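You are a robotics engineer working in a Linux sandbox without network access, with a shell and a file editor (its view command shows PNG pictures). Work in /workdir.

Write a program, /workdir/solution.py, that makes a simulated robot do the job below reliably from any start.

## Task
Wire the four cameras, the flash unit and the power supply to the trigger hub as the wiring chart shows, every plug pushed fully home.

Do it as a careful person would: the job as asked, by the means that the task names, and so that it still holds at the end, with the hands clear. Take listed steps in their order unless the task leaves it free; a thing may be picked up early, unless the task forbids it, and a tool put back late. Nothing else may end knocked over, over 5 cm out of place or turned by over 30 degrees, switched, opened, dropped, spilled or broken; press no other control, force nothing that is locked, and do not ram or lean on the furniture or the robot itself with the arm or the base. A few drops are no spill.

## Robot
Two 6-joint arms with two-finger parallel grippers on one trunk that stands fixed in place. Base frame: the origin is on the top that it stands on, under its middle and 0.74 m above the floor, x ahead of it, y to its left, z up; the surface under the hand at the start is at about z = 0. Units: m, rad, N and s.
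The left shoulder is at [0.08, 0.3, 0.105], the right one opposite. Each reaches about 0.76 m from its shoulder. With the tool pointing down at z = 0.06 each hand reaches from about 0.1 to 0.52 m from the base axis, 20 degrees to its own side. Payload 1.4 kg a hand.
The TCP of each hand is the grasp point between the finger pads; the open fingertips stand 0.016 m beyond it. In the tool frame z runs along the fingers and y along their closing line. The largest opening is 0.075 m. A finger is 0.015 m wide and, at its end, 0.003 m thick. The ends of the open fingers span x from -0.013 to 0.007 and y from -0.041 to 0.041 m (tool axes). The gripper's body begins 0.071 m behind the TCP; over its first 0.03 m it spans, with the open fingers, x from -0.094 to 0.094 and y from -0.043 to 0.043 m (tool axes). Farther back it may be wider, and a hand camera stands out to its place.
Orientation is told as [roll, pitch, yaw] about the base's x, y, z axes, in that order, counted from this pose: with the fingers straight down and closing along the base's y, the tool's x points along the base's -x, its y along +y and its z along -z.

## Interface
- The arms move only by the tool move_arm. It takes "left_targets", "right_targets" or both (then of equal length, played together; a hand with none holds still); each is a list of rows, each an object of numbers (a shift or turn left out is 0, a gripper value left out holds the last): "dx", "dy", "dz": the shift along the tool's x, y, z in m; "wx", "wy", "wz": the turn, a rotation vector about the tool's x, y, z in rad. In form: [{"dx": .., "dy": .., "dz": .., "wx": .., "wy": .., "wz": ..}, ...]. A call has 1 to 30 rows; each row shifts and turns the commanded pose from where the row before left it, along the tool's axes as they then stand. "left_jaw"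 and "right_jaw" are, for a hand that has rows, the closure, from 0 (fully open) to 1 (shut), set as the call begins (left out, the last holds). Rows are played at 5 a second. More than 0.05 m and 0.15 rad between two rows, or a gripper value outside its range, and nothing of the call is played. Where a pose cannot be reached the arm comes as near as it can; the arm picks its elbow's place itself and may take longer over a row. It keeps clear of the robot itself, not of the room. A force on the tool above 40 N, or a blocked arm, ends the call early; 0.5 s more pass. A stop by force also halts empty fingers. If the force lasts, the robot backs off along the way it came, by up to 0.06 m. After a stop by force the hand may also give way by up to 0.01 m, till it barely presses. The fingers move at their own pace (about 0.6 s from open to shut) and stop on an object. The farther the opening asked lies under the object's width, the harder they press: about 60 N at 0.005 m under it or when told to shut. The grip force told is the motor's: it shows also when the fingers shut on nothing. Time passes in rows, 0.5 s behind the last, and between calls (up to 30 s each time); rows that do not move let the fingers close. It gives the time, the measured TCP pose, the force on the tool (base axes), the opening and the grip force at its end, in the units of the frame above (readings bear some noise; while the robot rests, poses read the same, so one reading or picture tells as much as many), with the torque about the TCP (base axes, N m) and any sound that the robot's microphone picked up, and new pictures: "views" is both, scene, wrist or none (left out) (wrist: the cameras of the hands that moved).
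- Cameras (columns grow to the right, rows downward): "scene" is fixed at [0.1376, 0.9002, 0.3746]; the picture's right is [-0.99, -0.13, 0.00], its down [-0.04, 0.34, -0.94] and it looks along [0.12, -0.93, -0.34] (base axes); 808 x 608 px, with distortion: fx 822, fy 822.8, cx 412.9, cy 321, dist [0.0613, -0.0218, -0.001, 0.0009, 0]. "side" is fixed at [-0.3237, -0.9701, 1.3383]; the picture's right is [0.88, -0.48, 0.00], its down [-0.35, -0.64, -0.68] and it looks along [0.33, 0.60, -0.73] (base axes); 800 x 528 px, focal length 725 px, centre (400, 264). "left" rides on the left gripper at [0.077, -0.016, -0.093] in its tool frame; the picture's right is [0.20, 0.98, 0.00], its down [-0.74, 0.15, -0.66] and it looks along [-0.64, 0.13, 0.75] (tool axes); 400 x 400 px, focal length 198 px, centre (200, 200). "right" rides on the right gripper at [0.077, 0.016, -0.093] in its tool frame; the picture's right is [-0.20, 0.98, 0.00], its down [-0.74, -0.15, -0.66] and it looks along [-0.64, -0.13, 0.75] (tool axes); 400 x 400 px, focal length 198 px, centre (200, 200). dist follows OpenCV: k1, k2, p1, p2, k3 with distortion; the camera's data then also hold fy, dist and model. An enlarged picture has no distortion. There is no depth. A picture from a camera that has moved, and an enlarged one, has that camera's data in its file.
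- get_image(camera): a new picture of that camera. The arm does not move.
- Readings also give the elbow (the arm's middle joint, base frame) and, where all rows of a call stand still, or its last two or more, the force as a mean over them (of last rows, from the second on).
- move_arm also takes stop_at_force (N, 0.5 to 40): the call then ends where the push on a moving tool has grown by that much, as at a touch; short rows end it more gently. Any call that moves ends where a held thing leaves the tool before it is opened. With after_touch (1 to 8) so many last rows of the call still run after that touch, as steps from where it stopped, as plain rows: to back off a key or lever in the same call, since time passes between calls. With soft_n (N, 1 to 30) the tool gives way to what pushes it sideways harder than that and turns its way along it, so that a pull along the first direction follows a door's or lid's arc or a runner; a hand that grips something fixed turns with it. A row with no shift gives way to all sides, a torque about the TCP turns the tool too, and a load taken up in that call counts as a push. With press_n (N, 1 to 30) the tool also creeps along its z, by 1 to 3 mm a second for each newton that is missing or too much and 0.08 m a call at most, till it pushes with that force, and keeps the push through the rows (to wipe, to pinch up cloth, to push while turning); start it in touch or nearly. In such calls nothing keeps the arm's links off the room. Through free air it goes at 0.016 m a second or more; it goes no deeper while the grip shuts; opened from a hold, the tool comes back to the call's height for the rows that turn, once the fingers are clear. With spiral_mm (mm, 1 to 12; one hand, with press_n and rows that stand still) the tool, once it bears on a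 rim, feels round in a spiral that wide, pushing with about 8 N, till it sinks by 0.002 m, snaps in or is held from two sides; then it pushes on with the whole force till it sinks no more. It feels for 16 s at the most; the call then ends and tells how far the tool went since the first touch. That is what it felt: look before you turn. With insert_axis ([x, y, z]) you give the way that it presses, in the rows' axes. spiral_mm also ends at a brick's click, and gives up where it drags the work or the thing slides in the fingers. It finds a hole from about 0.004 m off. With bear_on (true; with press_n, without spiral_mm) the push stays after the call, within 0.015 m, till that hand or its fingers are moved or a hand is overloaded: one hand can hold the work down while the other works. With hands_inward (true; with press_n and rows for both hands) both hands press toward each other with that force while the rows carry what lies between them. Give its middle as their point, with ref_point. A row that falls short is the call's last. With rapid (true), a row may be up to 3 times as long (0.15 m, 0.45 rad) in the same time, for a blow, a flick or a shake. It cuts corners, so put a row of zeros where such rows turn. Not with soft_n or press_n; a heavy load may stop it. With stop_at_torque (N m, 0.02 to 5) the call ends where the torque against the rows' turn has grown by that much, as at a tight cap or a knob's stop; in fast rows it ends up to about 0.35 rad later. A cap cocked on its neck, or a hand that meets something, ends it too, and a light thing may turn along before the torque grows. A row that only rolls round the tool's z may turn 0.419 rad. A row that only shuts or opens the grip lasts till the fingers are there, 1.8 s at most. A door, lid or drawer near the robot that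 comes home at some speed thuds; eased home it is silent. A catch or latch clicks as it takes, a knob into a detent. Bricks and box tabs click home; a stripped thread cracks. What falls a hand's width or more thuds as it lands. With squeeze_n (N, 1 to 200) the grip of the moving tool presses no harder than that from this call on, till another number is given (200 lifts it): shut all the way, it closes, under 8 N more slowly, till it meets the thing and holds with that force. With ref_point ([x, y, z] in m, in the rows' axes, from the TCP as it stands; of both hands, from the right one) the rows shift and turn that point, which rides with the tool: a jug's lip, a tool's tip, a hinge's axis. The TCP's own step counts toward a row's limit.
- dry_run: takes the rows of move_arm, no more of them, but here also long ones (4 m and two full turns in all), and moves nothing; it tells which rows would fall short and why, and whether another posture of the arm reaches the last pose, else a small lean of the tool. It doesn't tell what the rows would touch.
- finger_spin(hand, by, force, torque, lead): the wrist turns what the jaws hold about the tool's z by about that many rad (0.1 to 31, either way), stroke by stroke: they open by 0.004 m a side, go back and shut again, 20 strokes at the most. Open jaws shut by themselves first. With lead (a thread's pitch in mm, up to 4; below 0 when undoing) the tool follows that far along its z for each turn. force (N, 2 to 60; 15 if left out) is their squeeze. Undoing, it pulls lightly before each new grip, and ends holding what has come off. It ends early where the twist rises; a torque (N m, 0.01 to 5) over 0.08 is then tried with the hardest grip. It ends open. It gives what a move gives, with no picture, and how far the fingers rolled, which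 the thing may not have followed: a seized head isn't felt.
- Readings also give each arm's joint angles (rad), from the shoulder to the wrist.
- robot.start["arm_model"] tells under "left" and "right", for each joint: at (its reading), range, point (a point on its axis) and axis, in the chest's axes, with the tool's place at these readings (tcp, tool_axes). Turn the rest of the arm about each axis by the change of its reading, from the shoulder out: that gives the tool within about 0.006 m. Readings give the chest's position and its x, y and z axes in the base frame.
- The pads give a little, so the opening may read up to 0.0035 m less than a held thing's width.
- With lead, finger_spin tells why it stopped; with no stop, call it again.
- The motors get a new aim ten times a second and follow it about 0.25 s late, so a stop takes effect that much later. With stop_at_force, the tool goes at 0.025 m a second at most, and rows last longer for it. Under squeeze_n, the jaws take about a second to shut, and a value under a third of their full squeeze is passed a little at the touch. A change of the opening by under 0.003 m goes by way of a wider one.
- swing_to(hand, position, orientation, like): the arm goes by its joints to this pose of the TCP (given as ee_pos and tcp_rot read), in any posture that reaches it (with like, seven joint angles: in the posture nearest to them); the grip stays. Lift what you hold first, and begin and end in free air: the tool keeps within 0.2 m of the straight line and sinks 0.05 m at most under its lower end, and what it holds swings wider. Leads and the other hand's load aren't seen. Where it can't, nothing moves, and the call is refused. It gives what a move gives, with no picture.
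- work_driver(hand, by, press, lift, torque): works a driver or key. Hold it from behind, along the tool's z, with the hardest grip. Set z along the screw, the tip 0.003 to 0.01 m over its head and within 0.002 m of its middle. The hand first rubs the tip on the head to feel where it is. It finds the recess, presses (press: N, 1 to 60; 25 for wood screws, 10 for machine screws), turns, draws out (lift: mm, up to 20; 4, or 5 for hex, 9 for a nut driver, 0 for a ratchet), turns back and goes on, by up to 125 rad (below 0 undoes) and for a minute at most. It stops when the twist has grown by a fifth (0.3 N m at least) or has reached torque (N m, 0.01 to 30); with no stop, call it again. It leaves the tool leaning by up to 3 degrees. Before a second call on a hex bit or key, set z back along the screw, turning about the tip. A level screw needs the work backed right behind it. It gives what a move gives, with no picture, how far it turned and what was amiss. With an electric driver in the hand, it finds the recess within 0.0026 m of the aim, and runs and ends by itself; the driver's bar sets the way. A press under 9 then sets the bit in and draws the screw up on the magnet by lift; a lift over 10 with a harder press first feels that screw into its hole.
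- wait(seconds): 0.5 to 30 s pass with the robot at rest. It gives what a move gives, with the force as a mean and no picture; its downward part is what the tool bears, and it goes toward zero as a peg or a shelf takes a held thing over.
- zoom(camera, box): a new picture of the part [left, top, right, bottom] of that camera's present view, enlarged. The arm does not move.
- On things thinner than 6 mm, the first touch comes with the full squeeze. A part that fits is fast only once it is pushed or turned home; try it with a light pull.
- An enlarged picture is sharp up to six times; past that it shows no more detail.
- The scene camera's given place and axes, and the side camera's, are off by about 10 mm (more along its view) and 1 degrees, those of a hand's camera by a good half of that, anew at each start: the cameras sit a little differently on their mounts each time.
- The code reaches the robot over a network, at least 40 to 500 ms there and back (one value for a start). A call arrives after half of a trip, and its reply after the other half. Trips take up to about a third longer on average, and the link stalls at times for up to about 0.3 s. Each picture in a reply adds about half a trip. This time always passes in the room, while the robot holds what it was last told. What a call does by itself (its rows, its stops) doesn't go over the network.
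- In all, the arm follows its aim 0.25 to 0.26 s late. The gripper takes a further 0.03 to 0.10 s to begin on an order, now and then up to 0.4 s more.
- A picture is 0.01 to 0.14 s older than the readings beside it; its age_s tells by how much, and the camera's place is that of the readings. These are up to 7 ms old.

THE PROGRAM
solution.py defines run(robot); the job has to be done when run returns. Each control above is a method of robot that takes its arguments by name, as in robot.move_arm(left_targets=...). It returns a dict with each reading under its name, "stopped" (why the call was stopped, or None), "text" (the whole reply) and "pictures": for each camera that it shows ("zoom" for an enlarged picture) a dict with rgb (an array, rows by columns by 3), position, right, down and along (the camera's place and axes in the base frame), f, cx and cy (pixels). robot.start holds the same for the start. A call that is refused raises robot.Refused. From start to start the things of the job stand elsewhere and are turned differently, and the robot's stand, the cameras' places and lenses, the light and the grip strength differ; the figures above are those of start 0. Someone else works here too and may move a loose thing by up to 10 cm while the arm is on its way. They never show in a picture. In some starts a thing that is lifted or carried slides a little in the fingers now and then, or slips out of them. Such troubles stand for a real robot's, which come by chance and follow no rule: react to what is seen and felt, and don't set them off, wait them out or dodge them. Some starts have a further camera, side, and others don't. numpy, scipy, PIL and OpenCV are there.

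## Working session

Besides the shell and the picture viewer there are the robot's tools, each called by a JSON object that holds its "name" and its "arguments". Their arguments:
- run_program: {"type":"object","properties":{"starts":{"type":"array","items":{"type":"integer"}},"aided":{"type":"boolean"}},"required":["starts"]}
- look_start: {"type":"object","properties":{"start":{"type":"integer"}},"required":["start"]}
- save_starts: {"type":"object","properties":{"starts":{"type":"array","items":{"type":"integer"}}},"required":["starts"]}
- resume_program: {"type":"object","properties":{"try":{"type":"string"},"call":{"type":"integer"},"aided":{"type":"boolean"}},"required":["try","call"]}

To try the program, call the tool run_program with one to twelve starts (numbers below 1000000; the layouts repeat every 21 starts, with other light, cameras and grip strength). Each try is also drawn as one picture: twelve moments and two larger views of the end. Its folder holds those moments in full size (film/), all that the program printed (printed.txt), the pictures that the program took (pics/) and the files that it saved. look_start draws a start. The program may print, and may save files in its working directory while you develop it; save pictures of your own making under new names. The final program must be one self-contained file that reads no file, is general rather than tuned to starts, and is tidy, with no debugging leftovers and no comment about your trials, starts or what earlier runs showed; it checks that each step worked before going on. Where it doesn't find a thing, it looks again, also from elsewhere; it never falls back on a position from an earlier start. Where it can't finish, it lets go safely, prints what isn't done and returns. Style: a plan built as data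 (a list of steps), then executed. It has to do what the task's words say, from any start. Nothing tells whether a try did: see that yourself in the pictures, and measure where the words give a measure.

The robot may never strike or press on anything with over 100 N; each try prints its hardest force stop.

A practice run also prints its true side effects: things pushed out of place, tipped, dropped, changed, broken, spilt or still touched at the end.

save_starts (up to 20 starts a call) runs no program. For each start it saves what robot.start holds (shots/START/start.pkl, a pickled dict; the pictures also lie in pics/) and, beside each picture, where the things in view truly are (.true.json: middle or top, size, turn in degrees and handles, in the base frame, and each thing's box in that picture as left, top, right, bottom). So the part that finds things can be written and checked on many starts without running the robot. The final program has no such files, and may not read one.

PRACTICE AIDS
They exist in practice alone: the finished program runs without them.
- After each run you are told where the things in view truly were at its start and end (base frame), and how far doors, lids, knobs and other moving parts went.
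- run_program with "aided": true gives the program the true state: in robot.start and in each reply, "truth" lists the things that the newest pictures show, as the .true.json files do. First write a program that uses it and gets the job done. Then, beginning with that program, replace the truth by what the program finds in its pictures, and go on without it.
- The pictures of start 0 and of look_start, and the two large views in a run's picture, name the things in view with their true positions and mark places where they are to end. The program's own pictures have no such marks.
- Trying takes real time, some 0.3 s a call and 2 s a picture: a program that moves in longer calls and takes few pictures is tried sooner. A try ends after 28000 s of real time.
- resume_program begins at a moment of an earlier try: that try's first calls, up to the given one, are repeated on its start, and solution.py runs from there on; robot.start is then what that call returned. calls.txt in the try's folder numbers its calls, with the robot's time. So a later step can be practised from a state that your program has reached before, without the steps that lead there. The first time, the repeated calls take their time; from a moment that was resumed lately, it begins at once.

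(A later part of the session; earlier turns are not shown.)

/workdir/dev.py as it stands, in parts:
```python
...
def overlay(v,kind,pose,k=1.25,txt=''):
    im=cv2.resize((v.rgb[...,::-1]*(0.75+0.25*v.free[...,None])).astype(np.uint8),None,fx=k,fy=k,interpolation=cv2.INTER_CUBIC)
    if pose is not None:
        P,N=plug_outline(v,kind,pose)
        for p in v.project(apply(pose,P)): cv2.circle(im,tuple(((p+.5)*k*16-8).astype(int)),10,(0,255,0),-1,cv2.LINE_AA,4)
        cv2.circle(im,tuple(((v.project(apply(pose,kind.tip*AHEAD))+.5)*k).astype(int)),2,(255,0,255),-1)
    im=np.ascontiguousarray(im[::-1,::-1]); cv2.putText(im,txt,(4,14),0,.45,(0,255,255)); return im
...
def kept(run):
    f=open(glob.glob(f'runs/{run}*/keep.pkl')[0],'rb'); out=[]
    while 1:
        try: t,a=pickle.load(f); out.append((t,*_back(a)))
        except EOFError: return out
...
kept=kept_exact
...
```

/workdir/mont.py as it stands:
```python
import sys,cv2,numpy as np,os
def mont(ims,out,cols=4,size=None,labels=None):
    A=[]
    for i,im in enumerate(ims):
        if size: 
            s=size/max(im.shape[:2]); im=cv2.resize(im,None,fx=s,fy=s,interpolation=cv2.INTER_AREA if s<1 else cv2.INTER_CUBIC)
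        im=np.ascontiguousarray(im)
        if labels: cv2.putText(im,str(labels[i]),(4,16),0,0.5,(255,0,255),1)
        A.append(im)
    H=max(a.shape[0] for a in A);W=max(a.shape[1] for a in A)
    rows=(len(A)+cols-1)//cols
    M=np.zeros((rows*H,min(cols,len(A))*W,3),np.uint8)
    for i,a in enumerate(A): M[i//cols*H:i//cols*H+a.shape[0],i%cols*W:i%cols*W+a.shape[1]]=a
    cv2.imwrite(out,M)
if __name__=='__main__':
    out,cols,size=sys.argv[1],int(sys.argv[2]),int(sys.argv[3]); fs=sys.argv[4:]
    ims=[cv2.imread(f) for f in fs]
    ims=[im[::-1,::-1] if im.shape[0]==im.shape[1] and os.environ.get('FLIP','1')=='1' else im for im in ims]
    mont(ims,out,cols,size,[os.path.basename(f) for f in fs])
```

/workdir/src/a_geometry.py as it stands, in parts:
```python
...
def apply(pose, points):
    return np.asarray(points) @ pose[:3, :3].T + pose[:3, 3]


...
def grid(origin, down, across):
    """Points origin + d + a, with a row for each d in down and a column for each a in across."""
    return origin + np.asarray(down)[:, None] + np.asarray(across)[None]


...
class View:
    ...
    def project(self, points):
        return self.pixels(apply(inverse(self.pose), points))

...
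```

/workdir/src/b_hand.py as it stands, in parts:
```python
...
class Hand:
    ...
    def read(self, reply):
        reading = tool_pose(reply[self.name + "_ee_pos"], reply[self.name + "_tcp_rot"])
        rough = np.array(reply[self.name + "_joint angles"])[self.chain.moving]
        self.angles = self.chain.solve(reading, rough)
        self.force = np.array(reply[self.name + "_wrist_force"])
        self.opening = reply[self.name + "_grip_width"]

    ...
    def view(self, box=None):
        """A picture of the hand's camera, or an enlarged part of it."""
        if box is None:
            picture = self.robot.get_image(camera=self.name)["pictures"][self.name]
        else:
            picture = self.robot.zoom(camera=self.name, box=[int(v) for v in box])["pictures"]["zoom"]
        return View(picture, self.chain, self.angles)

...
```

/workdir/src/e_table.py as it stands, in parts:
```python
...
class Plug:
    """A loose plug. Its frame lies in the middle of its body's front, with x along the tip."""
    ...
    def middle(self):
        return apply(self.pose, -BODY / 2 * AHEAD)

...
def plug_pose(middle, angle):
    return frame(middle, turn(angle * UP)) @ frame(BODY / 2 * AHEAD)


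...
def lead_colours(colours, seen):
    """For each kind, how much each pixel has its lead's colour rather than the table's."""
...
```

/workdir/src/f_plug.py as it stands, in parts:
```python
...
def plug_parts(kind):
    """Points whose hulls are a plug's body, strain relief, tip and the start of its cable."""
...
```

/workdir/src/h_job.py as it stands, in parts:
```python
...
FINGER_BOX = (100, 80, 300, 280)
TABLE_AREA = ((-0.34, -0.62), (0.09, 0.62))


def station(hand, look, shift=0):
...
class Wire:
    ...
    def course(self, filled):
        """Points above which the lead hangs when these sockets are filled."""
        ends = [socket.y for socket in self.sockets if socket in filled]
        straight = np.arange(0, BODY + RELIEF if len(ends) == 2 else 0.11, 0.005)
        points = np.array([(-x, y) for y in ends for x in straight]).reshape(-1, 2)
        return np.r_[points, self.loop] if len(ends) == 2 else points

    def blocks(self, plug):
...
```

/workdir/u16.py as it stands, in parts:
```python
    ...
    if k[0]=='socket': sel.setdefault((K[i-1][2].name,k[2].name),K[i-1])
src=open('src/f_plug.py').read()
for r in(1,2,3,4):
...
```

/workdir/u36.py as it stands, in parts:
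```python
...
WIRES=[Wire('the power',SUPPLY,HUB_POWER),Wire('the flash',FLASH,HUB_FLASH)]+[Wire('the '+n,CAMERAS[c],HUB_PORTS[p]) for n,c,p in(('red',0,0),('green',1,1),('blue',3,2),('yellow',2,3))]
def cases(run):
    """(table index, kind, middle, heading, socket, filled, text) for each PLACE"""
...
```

```bash
cd /workdir && cat > u44.py <<'EOF'
from dev import *
out=[]
for spec in sys.argv[1:]:
    run,idx=spec.split(':'); K=kept(run)
    for i in map(int,idx.split(',')):
        e=K[i]; im=overlay(e[1],e[2],e[3],0.95,f'{run[4:]} {i} {e[0]}'); out.append((255*(im/255)**0.65).astype(np.uint8))
mont(out,'v/a.png',4)
EOF
rm -f v/a.png; python u44.py 031_start42:26,27,28 031_start45:42,43,44,45 031_start61:83,84,86,88,89,90 031_start43:83,84,85
```

```text
(no output)
```

View /workdir/v/a.png

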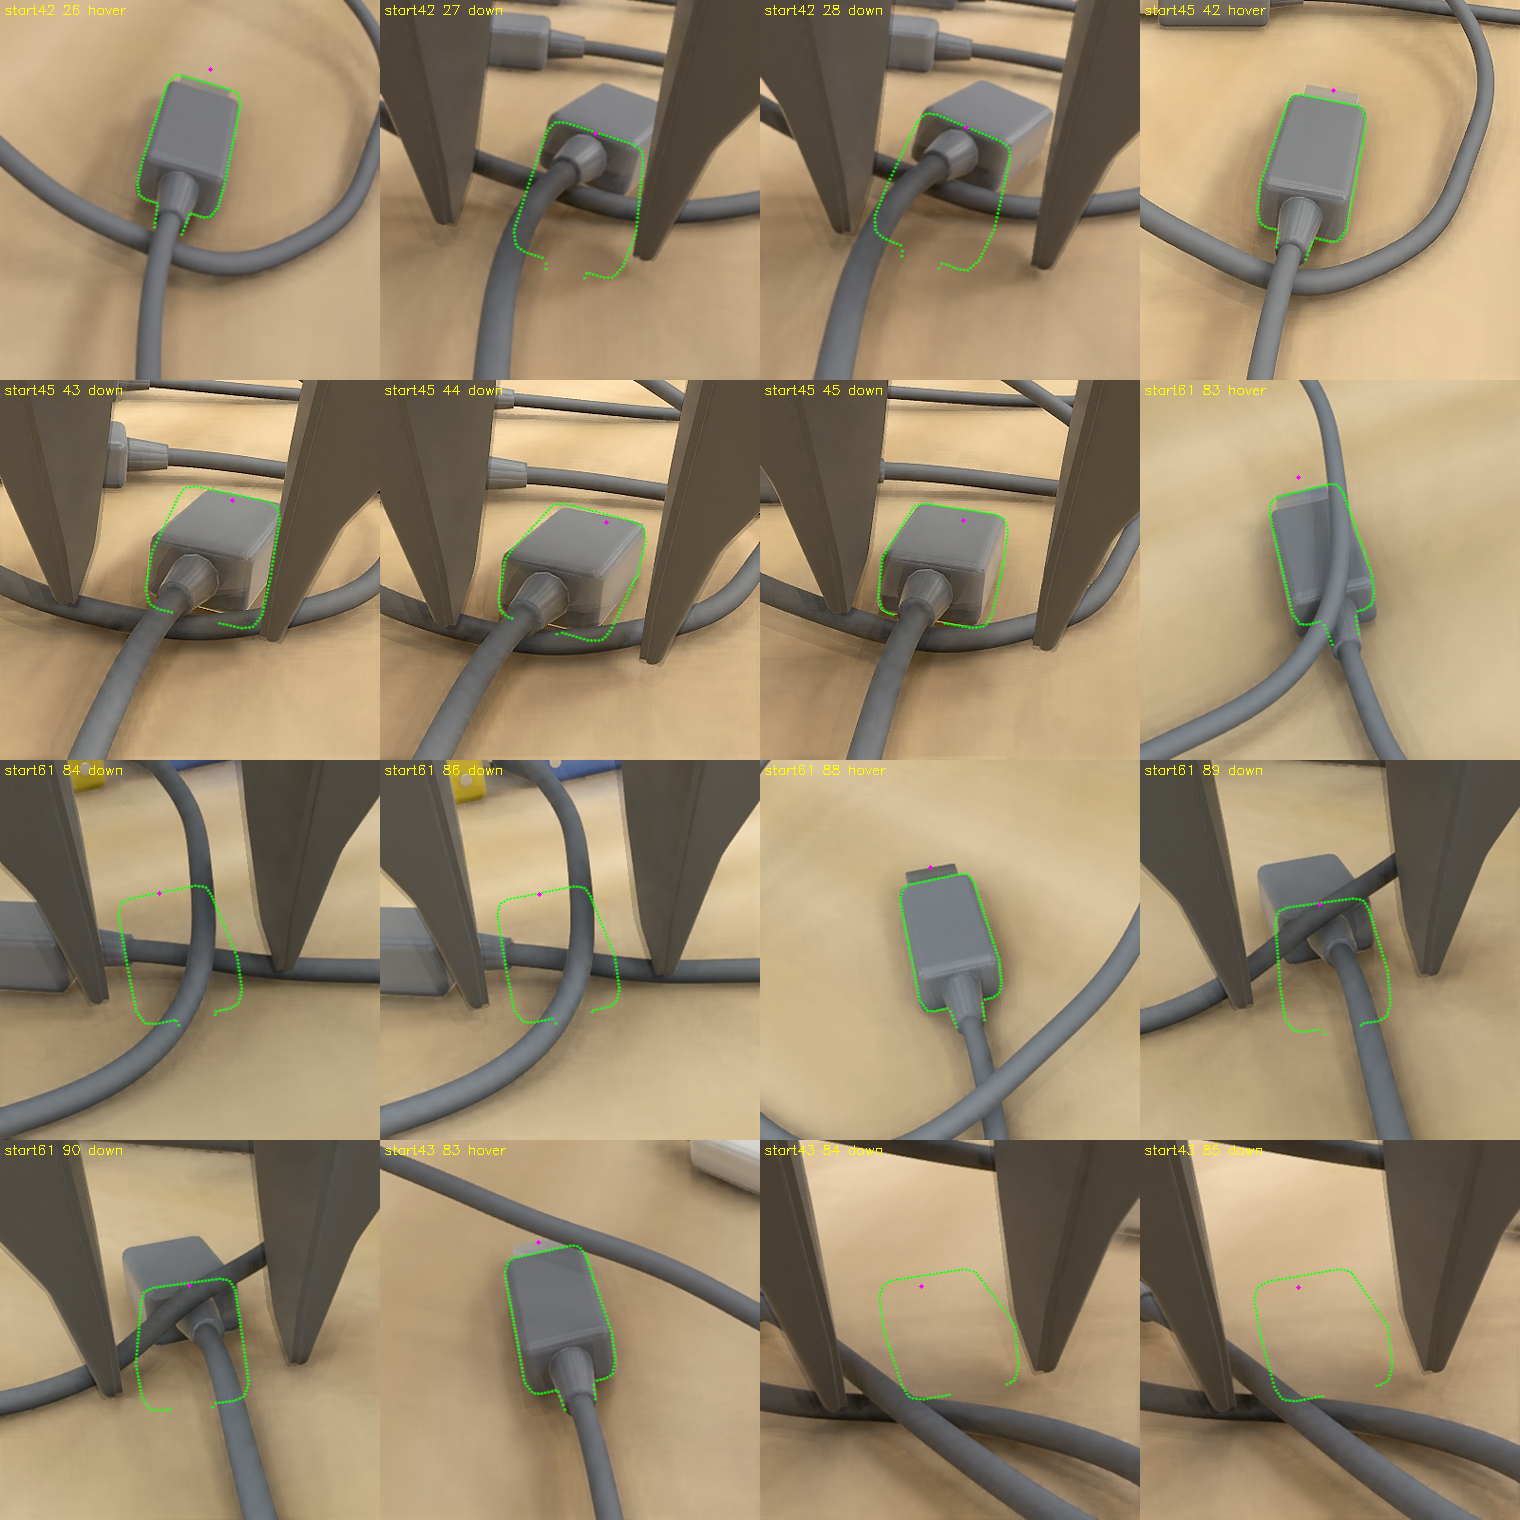

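```bash
cd /workdir && cat > u45.py <<'EOF'
import glob,re,sys
for run in sys.argv[1:]:
  for d in sorted(glob.glob(f'runs/{run}_start*')):
    L=open(d+'/dbg.txt').read().split('\n'); n=-1
    idx=[i for i,l in enumerate(L) if l.startswith(('PLACE','RELAY'))]+[len(L)]
    # keep index
    cnt=[];k=0
    for l in L:
        cnt.append(k)
        if re.match(r'\s+\[(\d+) (table|lost)',l): k=int(re.match(r'\s+\[(\d+)',l).group(1))+1
        elif re.match(r'\s+(down|held|socket|seat) ',l) or (l.startswith('   hover') and ' z ' in l): k+=1
    for a,b in zip(idx,idx[1:]):
        blk=L[a:b]; p=[l for l in blk if 'parted' in l]
        if not p or not blk[0].startswith('PLACE'): continue
        res=next((l for l in blk if 'TROUBLE' in l or 'HOME' in l),'?')
        print(d[5:],cnt[a],re.sub(r'\s+',' ',blk[0][6:]).replace(' from the left',''),'|',re.sub(r'\s+',' ',p[0][10:])[:28],'|',res.strip()[:45])
EOF
python u45.py 029 030 031
```

```text
030_start22 45 power [-76.3 171.2 6. ] -25 -> POWER left -0.5 9 | [ 5.1 10.9 0. ] [-0.2 1. -0. | HOME POWER after 2
030_start22 53 data [-116.3 141.2 5.5] -5 -> CAM 1 left -0.5 9 | [0. 0. 0.] [-0. -0.7 1.1] [- | TROUBLE the lead is caught
030_start22 60 data [-121.3 137.5 5.5] 0 -> CAM 1 left -0.5 5 | [0. 0. 0.] [-1.4 0.2 1. ] [- | TROUBLE the lead is caught
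030_start22 65 data [-110. 136.2 5.5] 0 -> CAM 1 left -0.5 11 | [-0. 0. 0.] [ 2.4 -0.6 2.1]  | TROUBLE the left arm stopped: stopped in row 
030_start24 42 data [-141.3 -83.8 5.5] -75 -> CAM 2 left -0.5 7 | [0. 0. 0.] [0.3 0.1 0.1] [ 0 | HOME CAM 2 after 1
030_start24 66 power [-70. 260. 6.] 35 -> the supply's OUT left -0.5 34 | [-0. 0. 0.] [1.4 0.3 0.9] [  | HOME the supply's OUT after 1
030_start24 74 data [ -66.3 -187.5 5.5] 25 -> camera 4 right -0.5 24 | [-0. 0. 0.] [ 0.1 0.1 -0.1]  | HOME camera 4 from the left after 1
030_start24 82 data [ -97.5 -127.5 5.5] 25 -> CAM 3 right -0.5 32 | [-4.1 8. 0. ] [0.1 0.1 0.6]  | HOME CAM 3 after 1
030_start25 34 data [-122.5 86.2 5.5] 40 -> camera 2 left -0.5 5 | [-0. 0. 0.] [ 2.2 -1.1 0.4]  | TROUBLE the lead is caught
030_start25 41 data [-117.5 81.2 5.5] 45 -> camera 2 left -0.5 2 | [-2.2 2.1 0. ] [0.4 0.6 0.6] | HOME camera 2 from the left after 1
030_start25 60 power [-101.3 253.7 6. ] -35 -> the supply's OUT left -0.5 35 | [0. 0. 0.] [-0.2 -0.2 0.2] [ | HOME the supply's OUT after 1
030_start25 68 power [-111.3 185. 6. ] -40 -> POWER left -0.5 24 | [1.8 2.4 0. ] [ 0. -0.3 1.1] | HOME POWER after 1
030_start25 86 data [-120. -137.5 5.5] 40 -> CAM 3 left -0.5 17 | [-0. 0. 0.] [ 0.6 1.2 -0.6]  | HOME CAM 3 after 1
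030_start27 34 data [-133.8 -102.5 5.5] -45 -> camera 4 right -0.5 27 | [2.1 2.1 0. ] [-0.7 -0.2 -0. | HOME camera 4 from the left after 1
030_start28 44 data [ -98.8 -123.8 5.5] 20 -> CAM 3 right -0.5 7 | [-4.8 17.3 0. ] [-0.4 -0.1 - | HOME CAM 3 after 1
030_start28 68 data [-122.5 86.2 5.5] 15 -> camera 2 left -0.5 5 | [-0. 0. 0.] [0.4 0.3 0.1] [- | TROUBLE the fingers do not hold the plug by i
030_start29 37 data [-77.5 122.5 5.5] 0 -> CAM 1 left -0.5 38 | [-0. 0. 0.] [-0.2 -1.3 0.5]  | HOME CAM 1 after 1
030_start29 80 data [-162.5 -162.5 5.5] 35 -> CAM 3 right -0.5 21 | [ 5.2 -7.3 -0. ] [0.7 0.1 0. | HOME CAM 3 after 1
030_start30 21 data [-91.3 -47.5 5.5] -20 -> camera 4 right -0.5 16 | [2.3 5.5 0. ] [ 0.2 0.7 -0.6 | HOME camera 4 from the left after 1
030_start30 29 data [-85. -68.8 5.5] 35 -> CAM 3 right -0.5 6 | [ 10.4 -14.7 -0. ] [-0.1 -0. | HOME CAM 3 after 1
030_start30 96 data [-135. 111.2 5.5] -20 -> CAM 1 left -0.5 24 | [-0.8 -2.9 -0. ] [ 1. -0.5 0 | HOME CAM 1 after 1
030_start30 105 data [-117.5 197.5 5.5] 50 -> camera 1 left -0.5 35 | [ 13.7 -11.7 -0. ] [-0.3 -0. | HOME camera 1 from the left after 1
030_start31 34 data [-102.5 172.5 5.5] 30 -> CAM 1 left -0.5 16 | [-3.1 5.1 0. ] [ 0.1 0.2 -0. | HOME CAM 1 after 1
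030_start32 39 data [-85. 161.2 5.5] -5 -> CAM 1 left -0.5 1 | [ 2.1 17.9 0. ] [-0.7 1.9 -0 | HOME CAM 1 after 1
030_start32 79 data [ -72.5 -162.5 5.5] 15 -> CAM 3 right -0.5 3 | [ 3.8 -17.6 -0. ] [ 0.8 -2.2 | TROUBLE the right arm stopped: stopped in row
030_start32 87 data [ -72.5 -178.8 5.5] 20 -> CAM 3 right -0.5 15 | [ 1.9 -5.7 -0. ] [-0.5 -0.2  | HOME CAM 3 after 1
030_start35 42 data [-67.5 25. 5.5] -50 -> CAM 1 left -0.6 3 | [13.3 12.1 0. ] [-0.3 -0.3 0 | HOME CAM 1 after 2
030_start35 58 power [-106.3 203.7 6. ] -30 -> POWER left -0.5 10 | [-1.5 -2.6 -0. ] [-0.1 -0.4  | HOME POWER after 1
030_start35 75 data [-120. -163.8 5.5] 25 -> CAM 3 right -0.5 8 | [ 7.5 -16.4 -0. ] [ 0.9 -0.8 | HOME CAM 3 after 1
030_start37 26 data [-97.5 -80. 5.5] -15 -> camera 4 right -0.5 15 | [ -4.4 -17.5 -0. ] [0.1 0.7  | HOME camera 4 from the left after 1
030_start37 69 data [-92.5 158.7 5.5] -20 -> CAM 1 left -0.5 2 | [ 5.9 17. 0. ] [0.5 0.3 0. ] | HOME CAM 1 after 1
030_start39 26 data [-105. -30. 5.5] 40 -> CAM 4 right -0.5 9 | [-5.7 6.9 0. ] [ 1.8 -0.6 -1 | HOME CAM 4 after 1
031_start42 26 data [-136.3 -80. 5.5] -80 -> CAM 2 left -0.5 5 | 59.99999999999999 [0. 0. 0.] | TROUBLE the fingers do not hold the plug by i
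031_start42 30 data [-136.3 -62.5 5.5] -75 -> CAM 2 left -0.5 11 | 39.99999999999999 [0. 0. 0.] | HOME CAM 2 after 1
031_start43 40 data [-121.3 142.5 5.5] -5 -> CAM 1 left -0.5 6 | 59.99999999999999 [0. 0. 0.] | HOME CAM 1 after 1
031_start43 67 power [-77.5 181.2 6. ] -30 -> POWER left -0.5 19 | 4.999999999999998 [2.8 5.3 0 | HOME POWER after 1
031_start43 83 data [-101.3 -231.3 5.5] -60 -> CAM 3 right -0.5 3 | 49.99999999999999 [0. 0. 0.] | TROUBLE the fingers do not hold the plug by i
031_start43 99 data [ -65.5 -180.2 9.3] 9 -> CAM 3 right -0.6 16 | 0.0 [ 1.9 -11.9 -0. ] [0.4 0 | TROUBLE the fingers did not get hold of the p
031_start45 42 data [-145. -85. 5.5] -80 -> CAM 2 left -0.5 7 | 55.0 [0. 0. 0.] [-0.5 0. -1. | TROUBLE the fingers do not hold the plug by i
031_start45 47 data [-157.5 -50. 5.5] -85 -> CAM 2 left -0.5 31 | 19.999999999999996 [0. 0. 0. | HOME CAM 2 after 1
031_start45 68 power [-70. 256.2 6. ] 35 -> the supply's OUT left -0.6 31 | 0.0 [-0. 0. 0.] [-0.4 -0.3 - | HOME the supply's OUT after 1
031_start45 76 data [ -67.5 -187.5 5.5] 25 -> camera 4 right -0.5 24 | 0.0 [ 4. -8.1 -0. ] [-1.1 0. | HOME camera 4 from the left after 1
031_start45 84 data [ -97.5 -127.5 5.5] 25 -> CAM 3 right -0.5 32 | 0.0 [-0. 0. 0.] [-0.3 0. -0. | HOME CAM 3 after 1
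031_start47 64 power [-118.8 180. 6. ] 0 -> POWER left -0.5 24 | 0.0 [ -0.3 -12. -0. ] [ 0.3  | HOME POWER after 1
031_start47 96 data [-82.5 -47.5 5.5] -35 -> CAM 3 left -0.5 15 | 24.999999999999996 [0. 0. 0. | HOME CAM 3 after 1
031_start47 104 data [-122.5 -100. 5.5] -35 -> camera 4 right -0.5 29 | 0.0 [ -9. -12. -0.] [-1.4 0. | TROUBLE the right arm stopped: stopped in row
031_start47 112 data [-68.8 -53.8 5.5] 15 -> camera 4 right -0.6 8 | 5.0 [-2.6 11.7 0. ] [0.6 1.1 | HOME camera 4 from the left after 1
031_start48 69 data [-138.8 -127.5 5.5] -65 -> camera 3 left -0.6 11 | 0.0 [13.8 5.9 0. ] [-1.3 0.1 | TROUBLE the lead is caught
031_start48 74 data [-126.3 -120. 5.5] -50 -> camera 3 right -0.5 23 | 0.0 [16.9 12.5 0. ] [-0. -0. | HOME camera 3 from the left after 1
031_start53 21 data [-70. -86.3 5.5] 10 -> camera 3 right -0.5 26 | 0.0 [-0. 0. 0.] [0.4 0. 0.7] | HOME camera 3 from the left after 1
031_start53 37 data [-85. 160. 5.5] -5 -> CAM 1 left -0.5 0 | 0.0 [ 2.4 20.9 0. ] [-1.8 0. | HOME CAM 1 after 1
031_start53 77 data [ -72.5 -162.5 5.5] 10 -> CAM 3 right -0.5 3 | 0.0 [-4.4 20.5 0. ] [0.2 0.4 | HOME CAM 3 after 1
031_start57 34 data [-145. 150. 5.5] 0 -> CAM 1 left -0.5 12 | 29.999999999999996 [-0. 0. 0 | HOME CAM 1 after 1
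031_start57 74 data [-127.5 -196.3 5.5] -60 -> CAM 3 right -0.5 39 | 4.999999999999999 [0. 0. 0.] | HOME CAM 3 after 1
031_start59 34 data [-97.5 148.7 5.5] -20 -> CAM 1 left -0.5 8 | 59.99999999999999 [0. 0. 0.] | HOME CAM 1 after 1
031_start59 66 data [ -97.5 -158.8 5.5] -25 -> CAM 4 right -0.5 40 | 0.0 [0. 0. 0.] [ 0.5 -0.3 -1 | HOME CAM 4 after 1
031_start59 74 data [-126.3 -216.3 5.5] -50 -> camera 3 right -0.5 21 | 0.0 [0. 0. 0.] [1.3 1.2 0.5] | HOME camera 3 from the left after 1
031_start61 51 data [-76.3 96.2 5.5] -20 -> CAM 2 left -0.5 31 | 0.0 [0. 0. 0.] [-0.6 1.5 -0. | HOME CAM 2 after 1
031_start61 83 data [-146.3 -153.8 5.5] -15 -> CAM 3 right -0.5 7 | 0.0 [ -3.5 -14.6 -0. ] [0.7  | TROUBLE the fingers do not hold the plug by i
031_start61 88 data [-121.3 -123.8 5.5] 50 -> CAM 3 right -0.5 30 | 84.99999999999999 [-0. 0. 0. | TROUBLE the fingers do not hold the plug by i
031_start61 92 data [-151.3 -163.8 5.5] 50 -> CAM 3 right -0.5 18 | 39.99999999999999 [-0. 0. 0. | HOME CAM 3 after 1
031_start62 35 data [-86.3 95. 5.5] -30 -> CAM 2 left -0.5 27 | 0.0 [0. 0. 0.] [0.2 0.5 1. ] | HOME CAM 2 after 1
031_start62 52 power [-108.8 250. 6. ] -10 -> POWER left -0.5 34 | 0.0 [0. 0. 0.] [0.7 0.2 0.9] | HOME POWER after 1
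031_start62 68 data [ -96.3 -188.8 5.5] -5 -> camera 4 right -0.5 28 | 0.0 [0. 0. 0.] [1.2 1.3 0.9] | HOME camera 4 from the left after 1
031_start62 77 data [ -83.8 -121.3 5.5] 20 -> CAM 3 right -0.5 41 | 0.0 [-0. 0. 0.] [ 0.4 0.6 -0 | HOME CAM 3 after 1
```

```bash
cd /workdir && cat u36.py | head -50; cat u38.py | head -40
```

```text
from dev import *
import re
from u8 import draw
WIRES=[Wire('the power',SUPPLY,HUB_POWER),Wire('the flash',FLASH,HUB_FLASH)]+[Wire('the '+n,CAMERAS[c],HUB_PORTS[p]) for n,c,p in(('red',0,0),('green',1,1),('blue',3,2),('yellow',2,3))]
def cases(run):
    """(table index, kind, middle, heading, socket, filled, text) for each PLACE"""
    filled=[];idx=None;L=open(f'runs/{run}/dbg.txt').read().split('\n')
    for n,l in enumerate(L):
        m=re.search(r'\[(\d+) table',l)
        if m: idx=int(m[1])
        if 'HOME' in l: filled.append(next(s for s in SOCKETS if l.strip().startswith('HOME '+s.name+' after')))
        m=re.match(r'PLACE (\w+) \[(.*)\] (\S+) -> (.*) (left|right) (\S+) (\d+)',l)
        if m: yield idx,next(k for k in KINDS if k.name==m[1]),np.array(m[2].split(),float)/1000,np.radians(float(m[3])),next(s for s in SOCKETS if s.name==m[4]),list(filled),L[n+1:n+8]
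if __name__=='__main__':
    out=[];C=[]
    for run in sorted(glob.glob('runs/030_start*')):
        run=run[5:]; K=None
        for idx,kind,mid,h,so,filled,txt in cases(run):
            bows=np.concatenate([w.course(filled) for w in WIRES]); bows=bows[bows[:,0]<-0.09]
            if gap(mid[None],bows)>0.028: continue
            K=K or kept(run); M=TableMap(K[idx][1],mid[:2]-0.1,mid[:2]+0.1,0.8*MM); C.append((run,idx,kind.name,mid,h,so.name,[s.name for s in filled],M))
            im=draw(M,[]); H,W=im.shape[:2]; px=lambda p:(int(W-1-(p[1]-M.low[1])/M.pitch),int(H-1-(p[0]-M.low[0])/M.pitch))
            for p in np.concatenate([w.course(filled) for w in WIRES]): cv2.circle(im,px(p),1,(0,255,0),-1)
            cv2.circle(im,px(mid),3,(0,0,255),-1); cv2.putText(im,f'{run[9:]}:{idx}',(4,14),0,.5,(0,255,255)); out.append(im)
    print(len(out)); mont(out,'v/a.png',7)
from u36 import *
from u30 import R
out=[]
for run in sorted(glob.glob('runs/030_start*')):
    run=run[5:]; K=None; s=int(run.split('start')[1])
    for idx,kind,mid,h,so,filled,txt in cases(run):
        pose=plug_pose(mid,h); G=PLUGGING_GRASPS[0]; tool=pose@G.tool(kind); C=np.concatenate([w.course(filled) for w in WIRES])
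        if not side_steps(tool,G.back+kind.tip,C,0.018,frame(so.place)): continue
        if K is None:
            K=kept(run); r=R(); r.start=pickle.load(open(f'shots/{s%21}/start.pkl','rb')); J=Job(r); V=K[1][1]; J.wires=WIRES
            for hd,v in zip(J.hands,(V[0],V[-1])): hd.chain=v.chain
        J.filled={f:1 for f in filled}; hd=J.hands[0 if so.y>-0.01 else 1]; hd.angles=hd.aim=hd.chain.true_angles(shifted(tool,HOVER),hd.chain.home)
        t=time.time(); back,across=J.side_step(hd,G,Plug(kind,pose),frame(so.place),0)
        if np.linalg.norm(back+across)<0.008: continue
        M=TableMap(K[idx][1],mid[:2]-(0.12,0.08),mid[:2]+(0.06,0.08),0.8*MM)
        im=draw(M,[]); H,W=im.shape[:2]; px=lambda p:(int(W-1-(p[1]-M.low[1])/M.pitch),int(H-1-(p[0]-M.low[0])/M.pitch))
        for p in C: cv2.circle(im,px(p),1,(0,255,0),-1)
        cv2.arrowedLine(im,px(apply(pose,-0.036*AHEAD)+back+across),px(apply(pose,kind.tip*AHEAD)+back+across),(0,0,255),2)
        cv2.putText(im,f'{s}:{idx} {np.linalg.norm(back)*1000:.0f} {across@tool[:3,1]*1000:.0f} {time.time()-t:.1f}s',(4,14),0,.5,(0,255,255)); out.append(im)
print(len(out)); mont(out,'v/a.png',8)
```

```bash
cd /workdir && cat > u46.py <<'EOF'
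from u36 import *
def near_cases(runs=('030','031'),lim=0.022):
    fn='v/near.pkl'
    out=[]
    for d in sorted(sum([glob.glob(f'runs/{r}_start*') for r in runs],[])):
        run=d[5:]; K=None
        for idx,kind,mid,h,so,filled,txt in cases(run):
            C=np.concatenate([w.course(filled) for w in WIRES]); pose=plug_pose(mid,h)
            if gap(apply(pose,np.outer(np.linspace(-0.04,0.009,12),AHEAD)),C)>lim: continue
            if not any('parted' in t for t in txt[:3]): continue
            K=K or kept(run); j=idx+1
            while K[j][0]=='hover' and K[j+1][0]=='hover': j+=1
            if K[j][0]!='hover': continue
            L=open(d+'/dbg.txt').read().split('\n'); 
            out.append((run,j,K[j][1],kind,K[j][3],so,filled,txt))
    return out
def hang(x): return 0.003+0.047*(1-np.clip((-x-0.04)/0.14,0,1)**2*(3-2*np.clip((-x-0.04)/0.14,0,1)))
if __name__=='__main__':
    out=[]
    for run,j,v,kind,pose,so,filled,txt in near_cases(lim=0.012):
        im=overlay(v,kind,pose,0.7,f'{run[1:3]}/{run[9:]} {j}'); im=np.ascontiguousarray((255*(im/255)**0.65).astype(np.uint8))
        C=np.concatenate([w.course(filled) for w in WIRES])
        for p in (v.project(np.c_[C,hang(C[:,0])])+.5)*0.7:
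            if np.all(abs(p)<1000): cv2.circle(im,(int(279-p[0]),int(279-p[1])),2,(0,0,255),-1)
        out.append(im)
    print(len(out)); mont(out,'v/a.png',7)
EOF
rm -f v/a.png; python u46.py
```

```text
47
```

View /workdir/v/a.png

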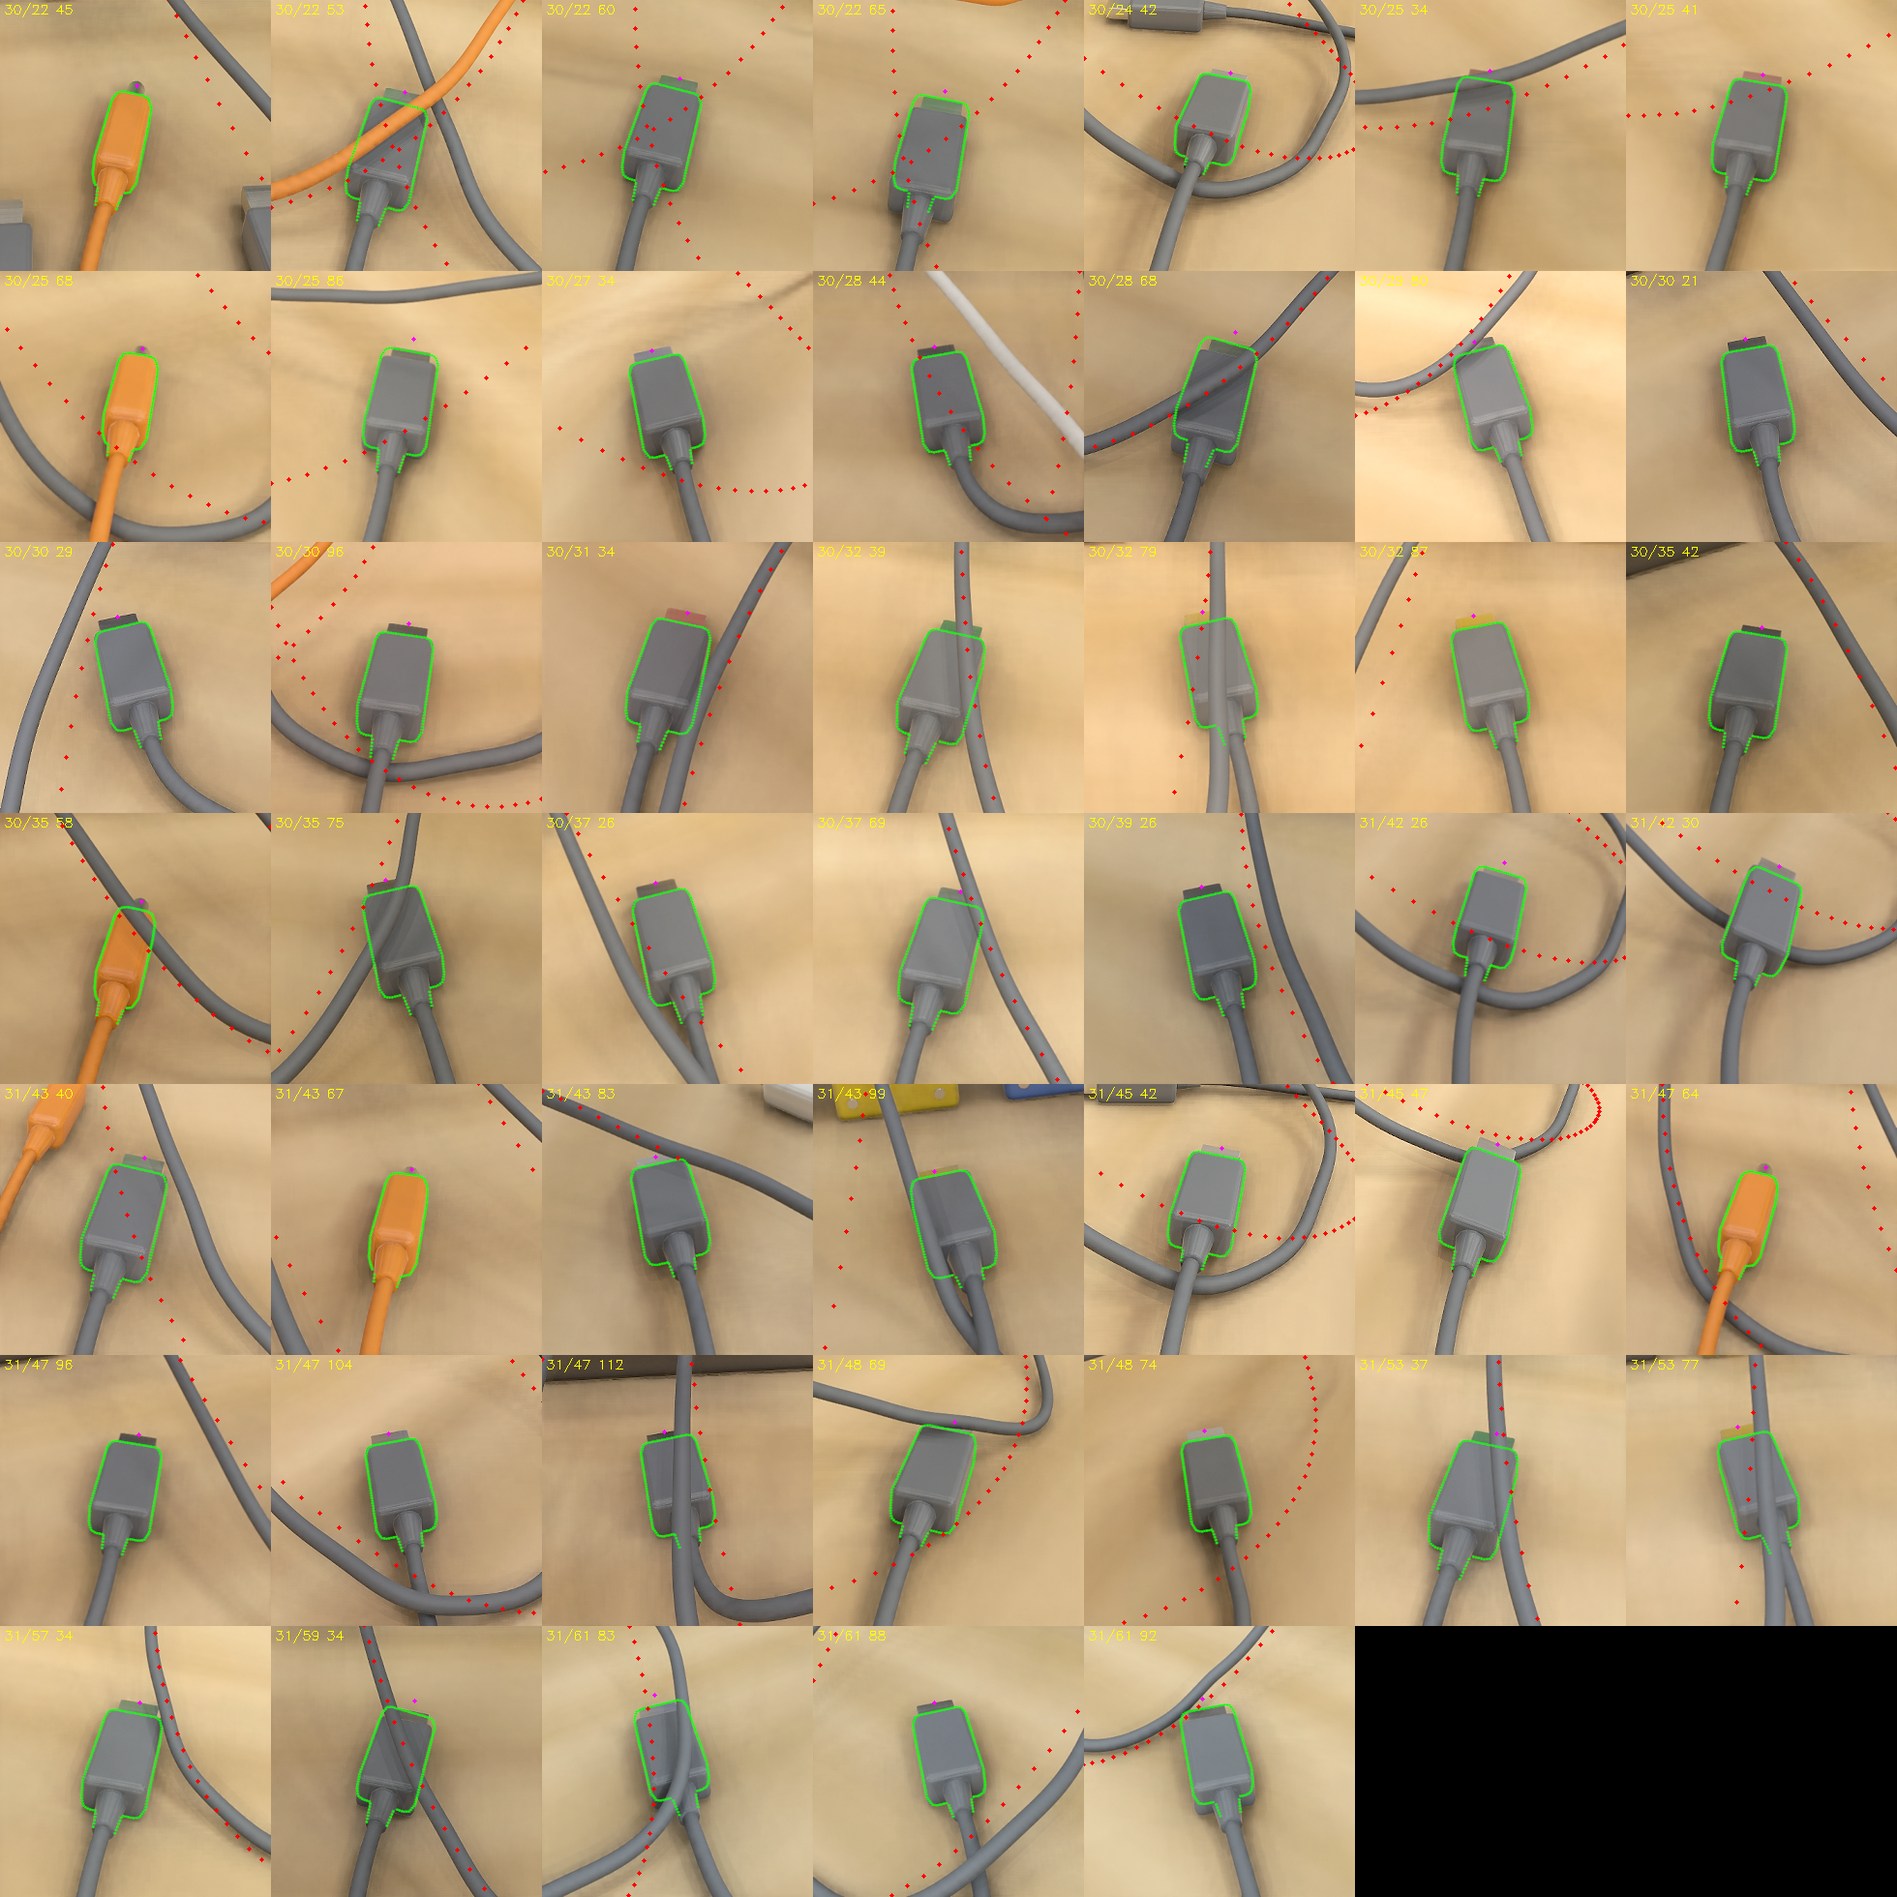

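```bash
cd /workdir && cp -r src old/src_031b && python - <<'EOF'
import re
def sub(fn,a,b,c=1):
    s=open(fn).read(); assert s.count(a)>=1,(fn,a); open(fn,'w').write(s.replace(a,b,c))
# 3-D course
sub('src/h_job.py','''        """Points above which the lead hangs when these sockets are filled."""
        ends = [socket.y for socket in self.sockets if socket in filled]
        straight = np.arange(0, BODY + RELIEF if len(ends) == 2 else 0.11, 0.005)
        points = np.array([(-x, y) for y in ends for x in straight]).reshape(-1, 2)
        return np.r_[points, self.loop] if len(ends) == 2 else points
''','''        """Points along which the lead hangs when these sockets are filled."""
        ends = [socket.y for socket in self.sockets if socket in filled]
        straight = np.arange(0, BODY + RELIEF if len(ends) == 2 else 0.11, 0.005)
        points = np.array([(-x, y) for y in ends for x in straight]).reshape(-1, 2)
        points = np.r_[points, self.loop] if len(ends) == 2 else points
        return np.c_[points, np.interp(points[:, 0], *DROOP)]
''')
sub('src/h_job.py','''TABLE_AREA = ((-0.34, -0.62), (0.09, 0.62))
''','''TABLE_AREA = ((-0.34, -0.62), (0.09, 0.62))
DROOP = ((-0.17, -0.145, -0.075, -0.045), (0.003, 0.010, 0.043, SOCKET_HEIGHT))  # x and z along a plugged-in cable
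''')
s=open('src/f_plug.py').read()
s=s.rstrip('\n')+'''


def cable_as_seen(view, plug, kind, course):
    """The part of a cable's course near a plug, shifted to where a close view of the plug shows it."""
    near = course[np.linalg.norm(course[:, :2] - plug.middle[:2], axis=1) < 0.075]
    evidence = (lead_colours(view.rgb.astype(np.float32), view.free > 0.5)[kind] - 0.5) * view.free
    for part in plug_parts(plug.kind):
        cv2.fillConvexPoly(evidence, cv2.convexHull(view.project(apply(plug.pose, part)).astype(np.int32)), 0)
    steps = np.linspace(-0.02, 0.02, 21)
    shifts = grid(0, np.outer(steps, AHEAD), np.outer(steps, LEFT)).reshape(-1, 3)
    scores = ndimage.map_coordinates(evidence, view.project(near + shifts[:, None]).T[::-1], order=1).sum(axis=0)
    best = np.argmax(scores - np.linalg.norm(shifts, axis=1) / 0.008)
    return near + shifts[best] if scores[best] > -0.5 else near[:0]


'''
open('src/f_plug.py','w').write(s)
EOF
cat > u47.py <<'EOF'
from u46 import *
fn='v/near.pkl'
out=[]
for run,j,v,kind,pose,so,filled,txt in near_cases(lim=0.012):
    im=overlay(v,kind,pose,0.7,f'{run[1:3]}/{run[9:]} {j}'); im=np.ascontiguousarray((255*(im/255)**0.65).astype(np.uint8))
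    plug=Plug(kind,pose)
    for C,col in((np.concatenate([w.course(filled) for w in WIRES]),(0,0,255)),(np.concatenate([cable_as_seen(v,plug,w.kind,w.course(filled)) for w in WIRES]),(255,0,0))):
        for p in (v.project(C)+.5)*0.7:
            if np.all(abs(p)<1000): cv2.circle(im,(int(279-p[0]),int(279-p[1])),2,col,-1)
    out.append(im)
print(len(out)); mont(out,'v/a.png',7)
EOF
rm -f v/a.png; python u47.py
```

```text
47
```

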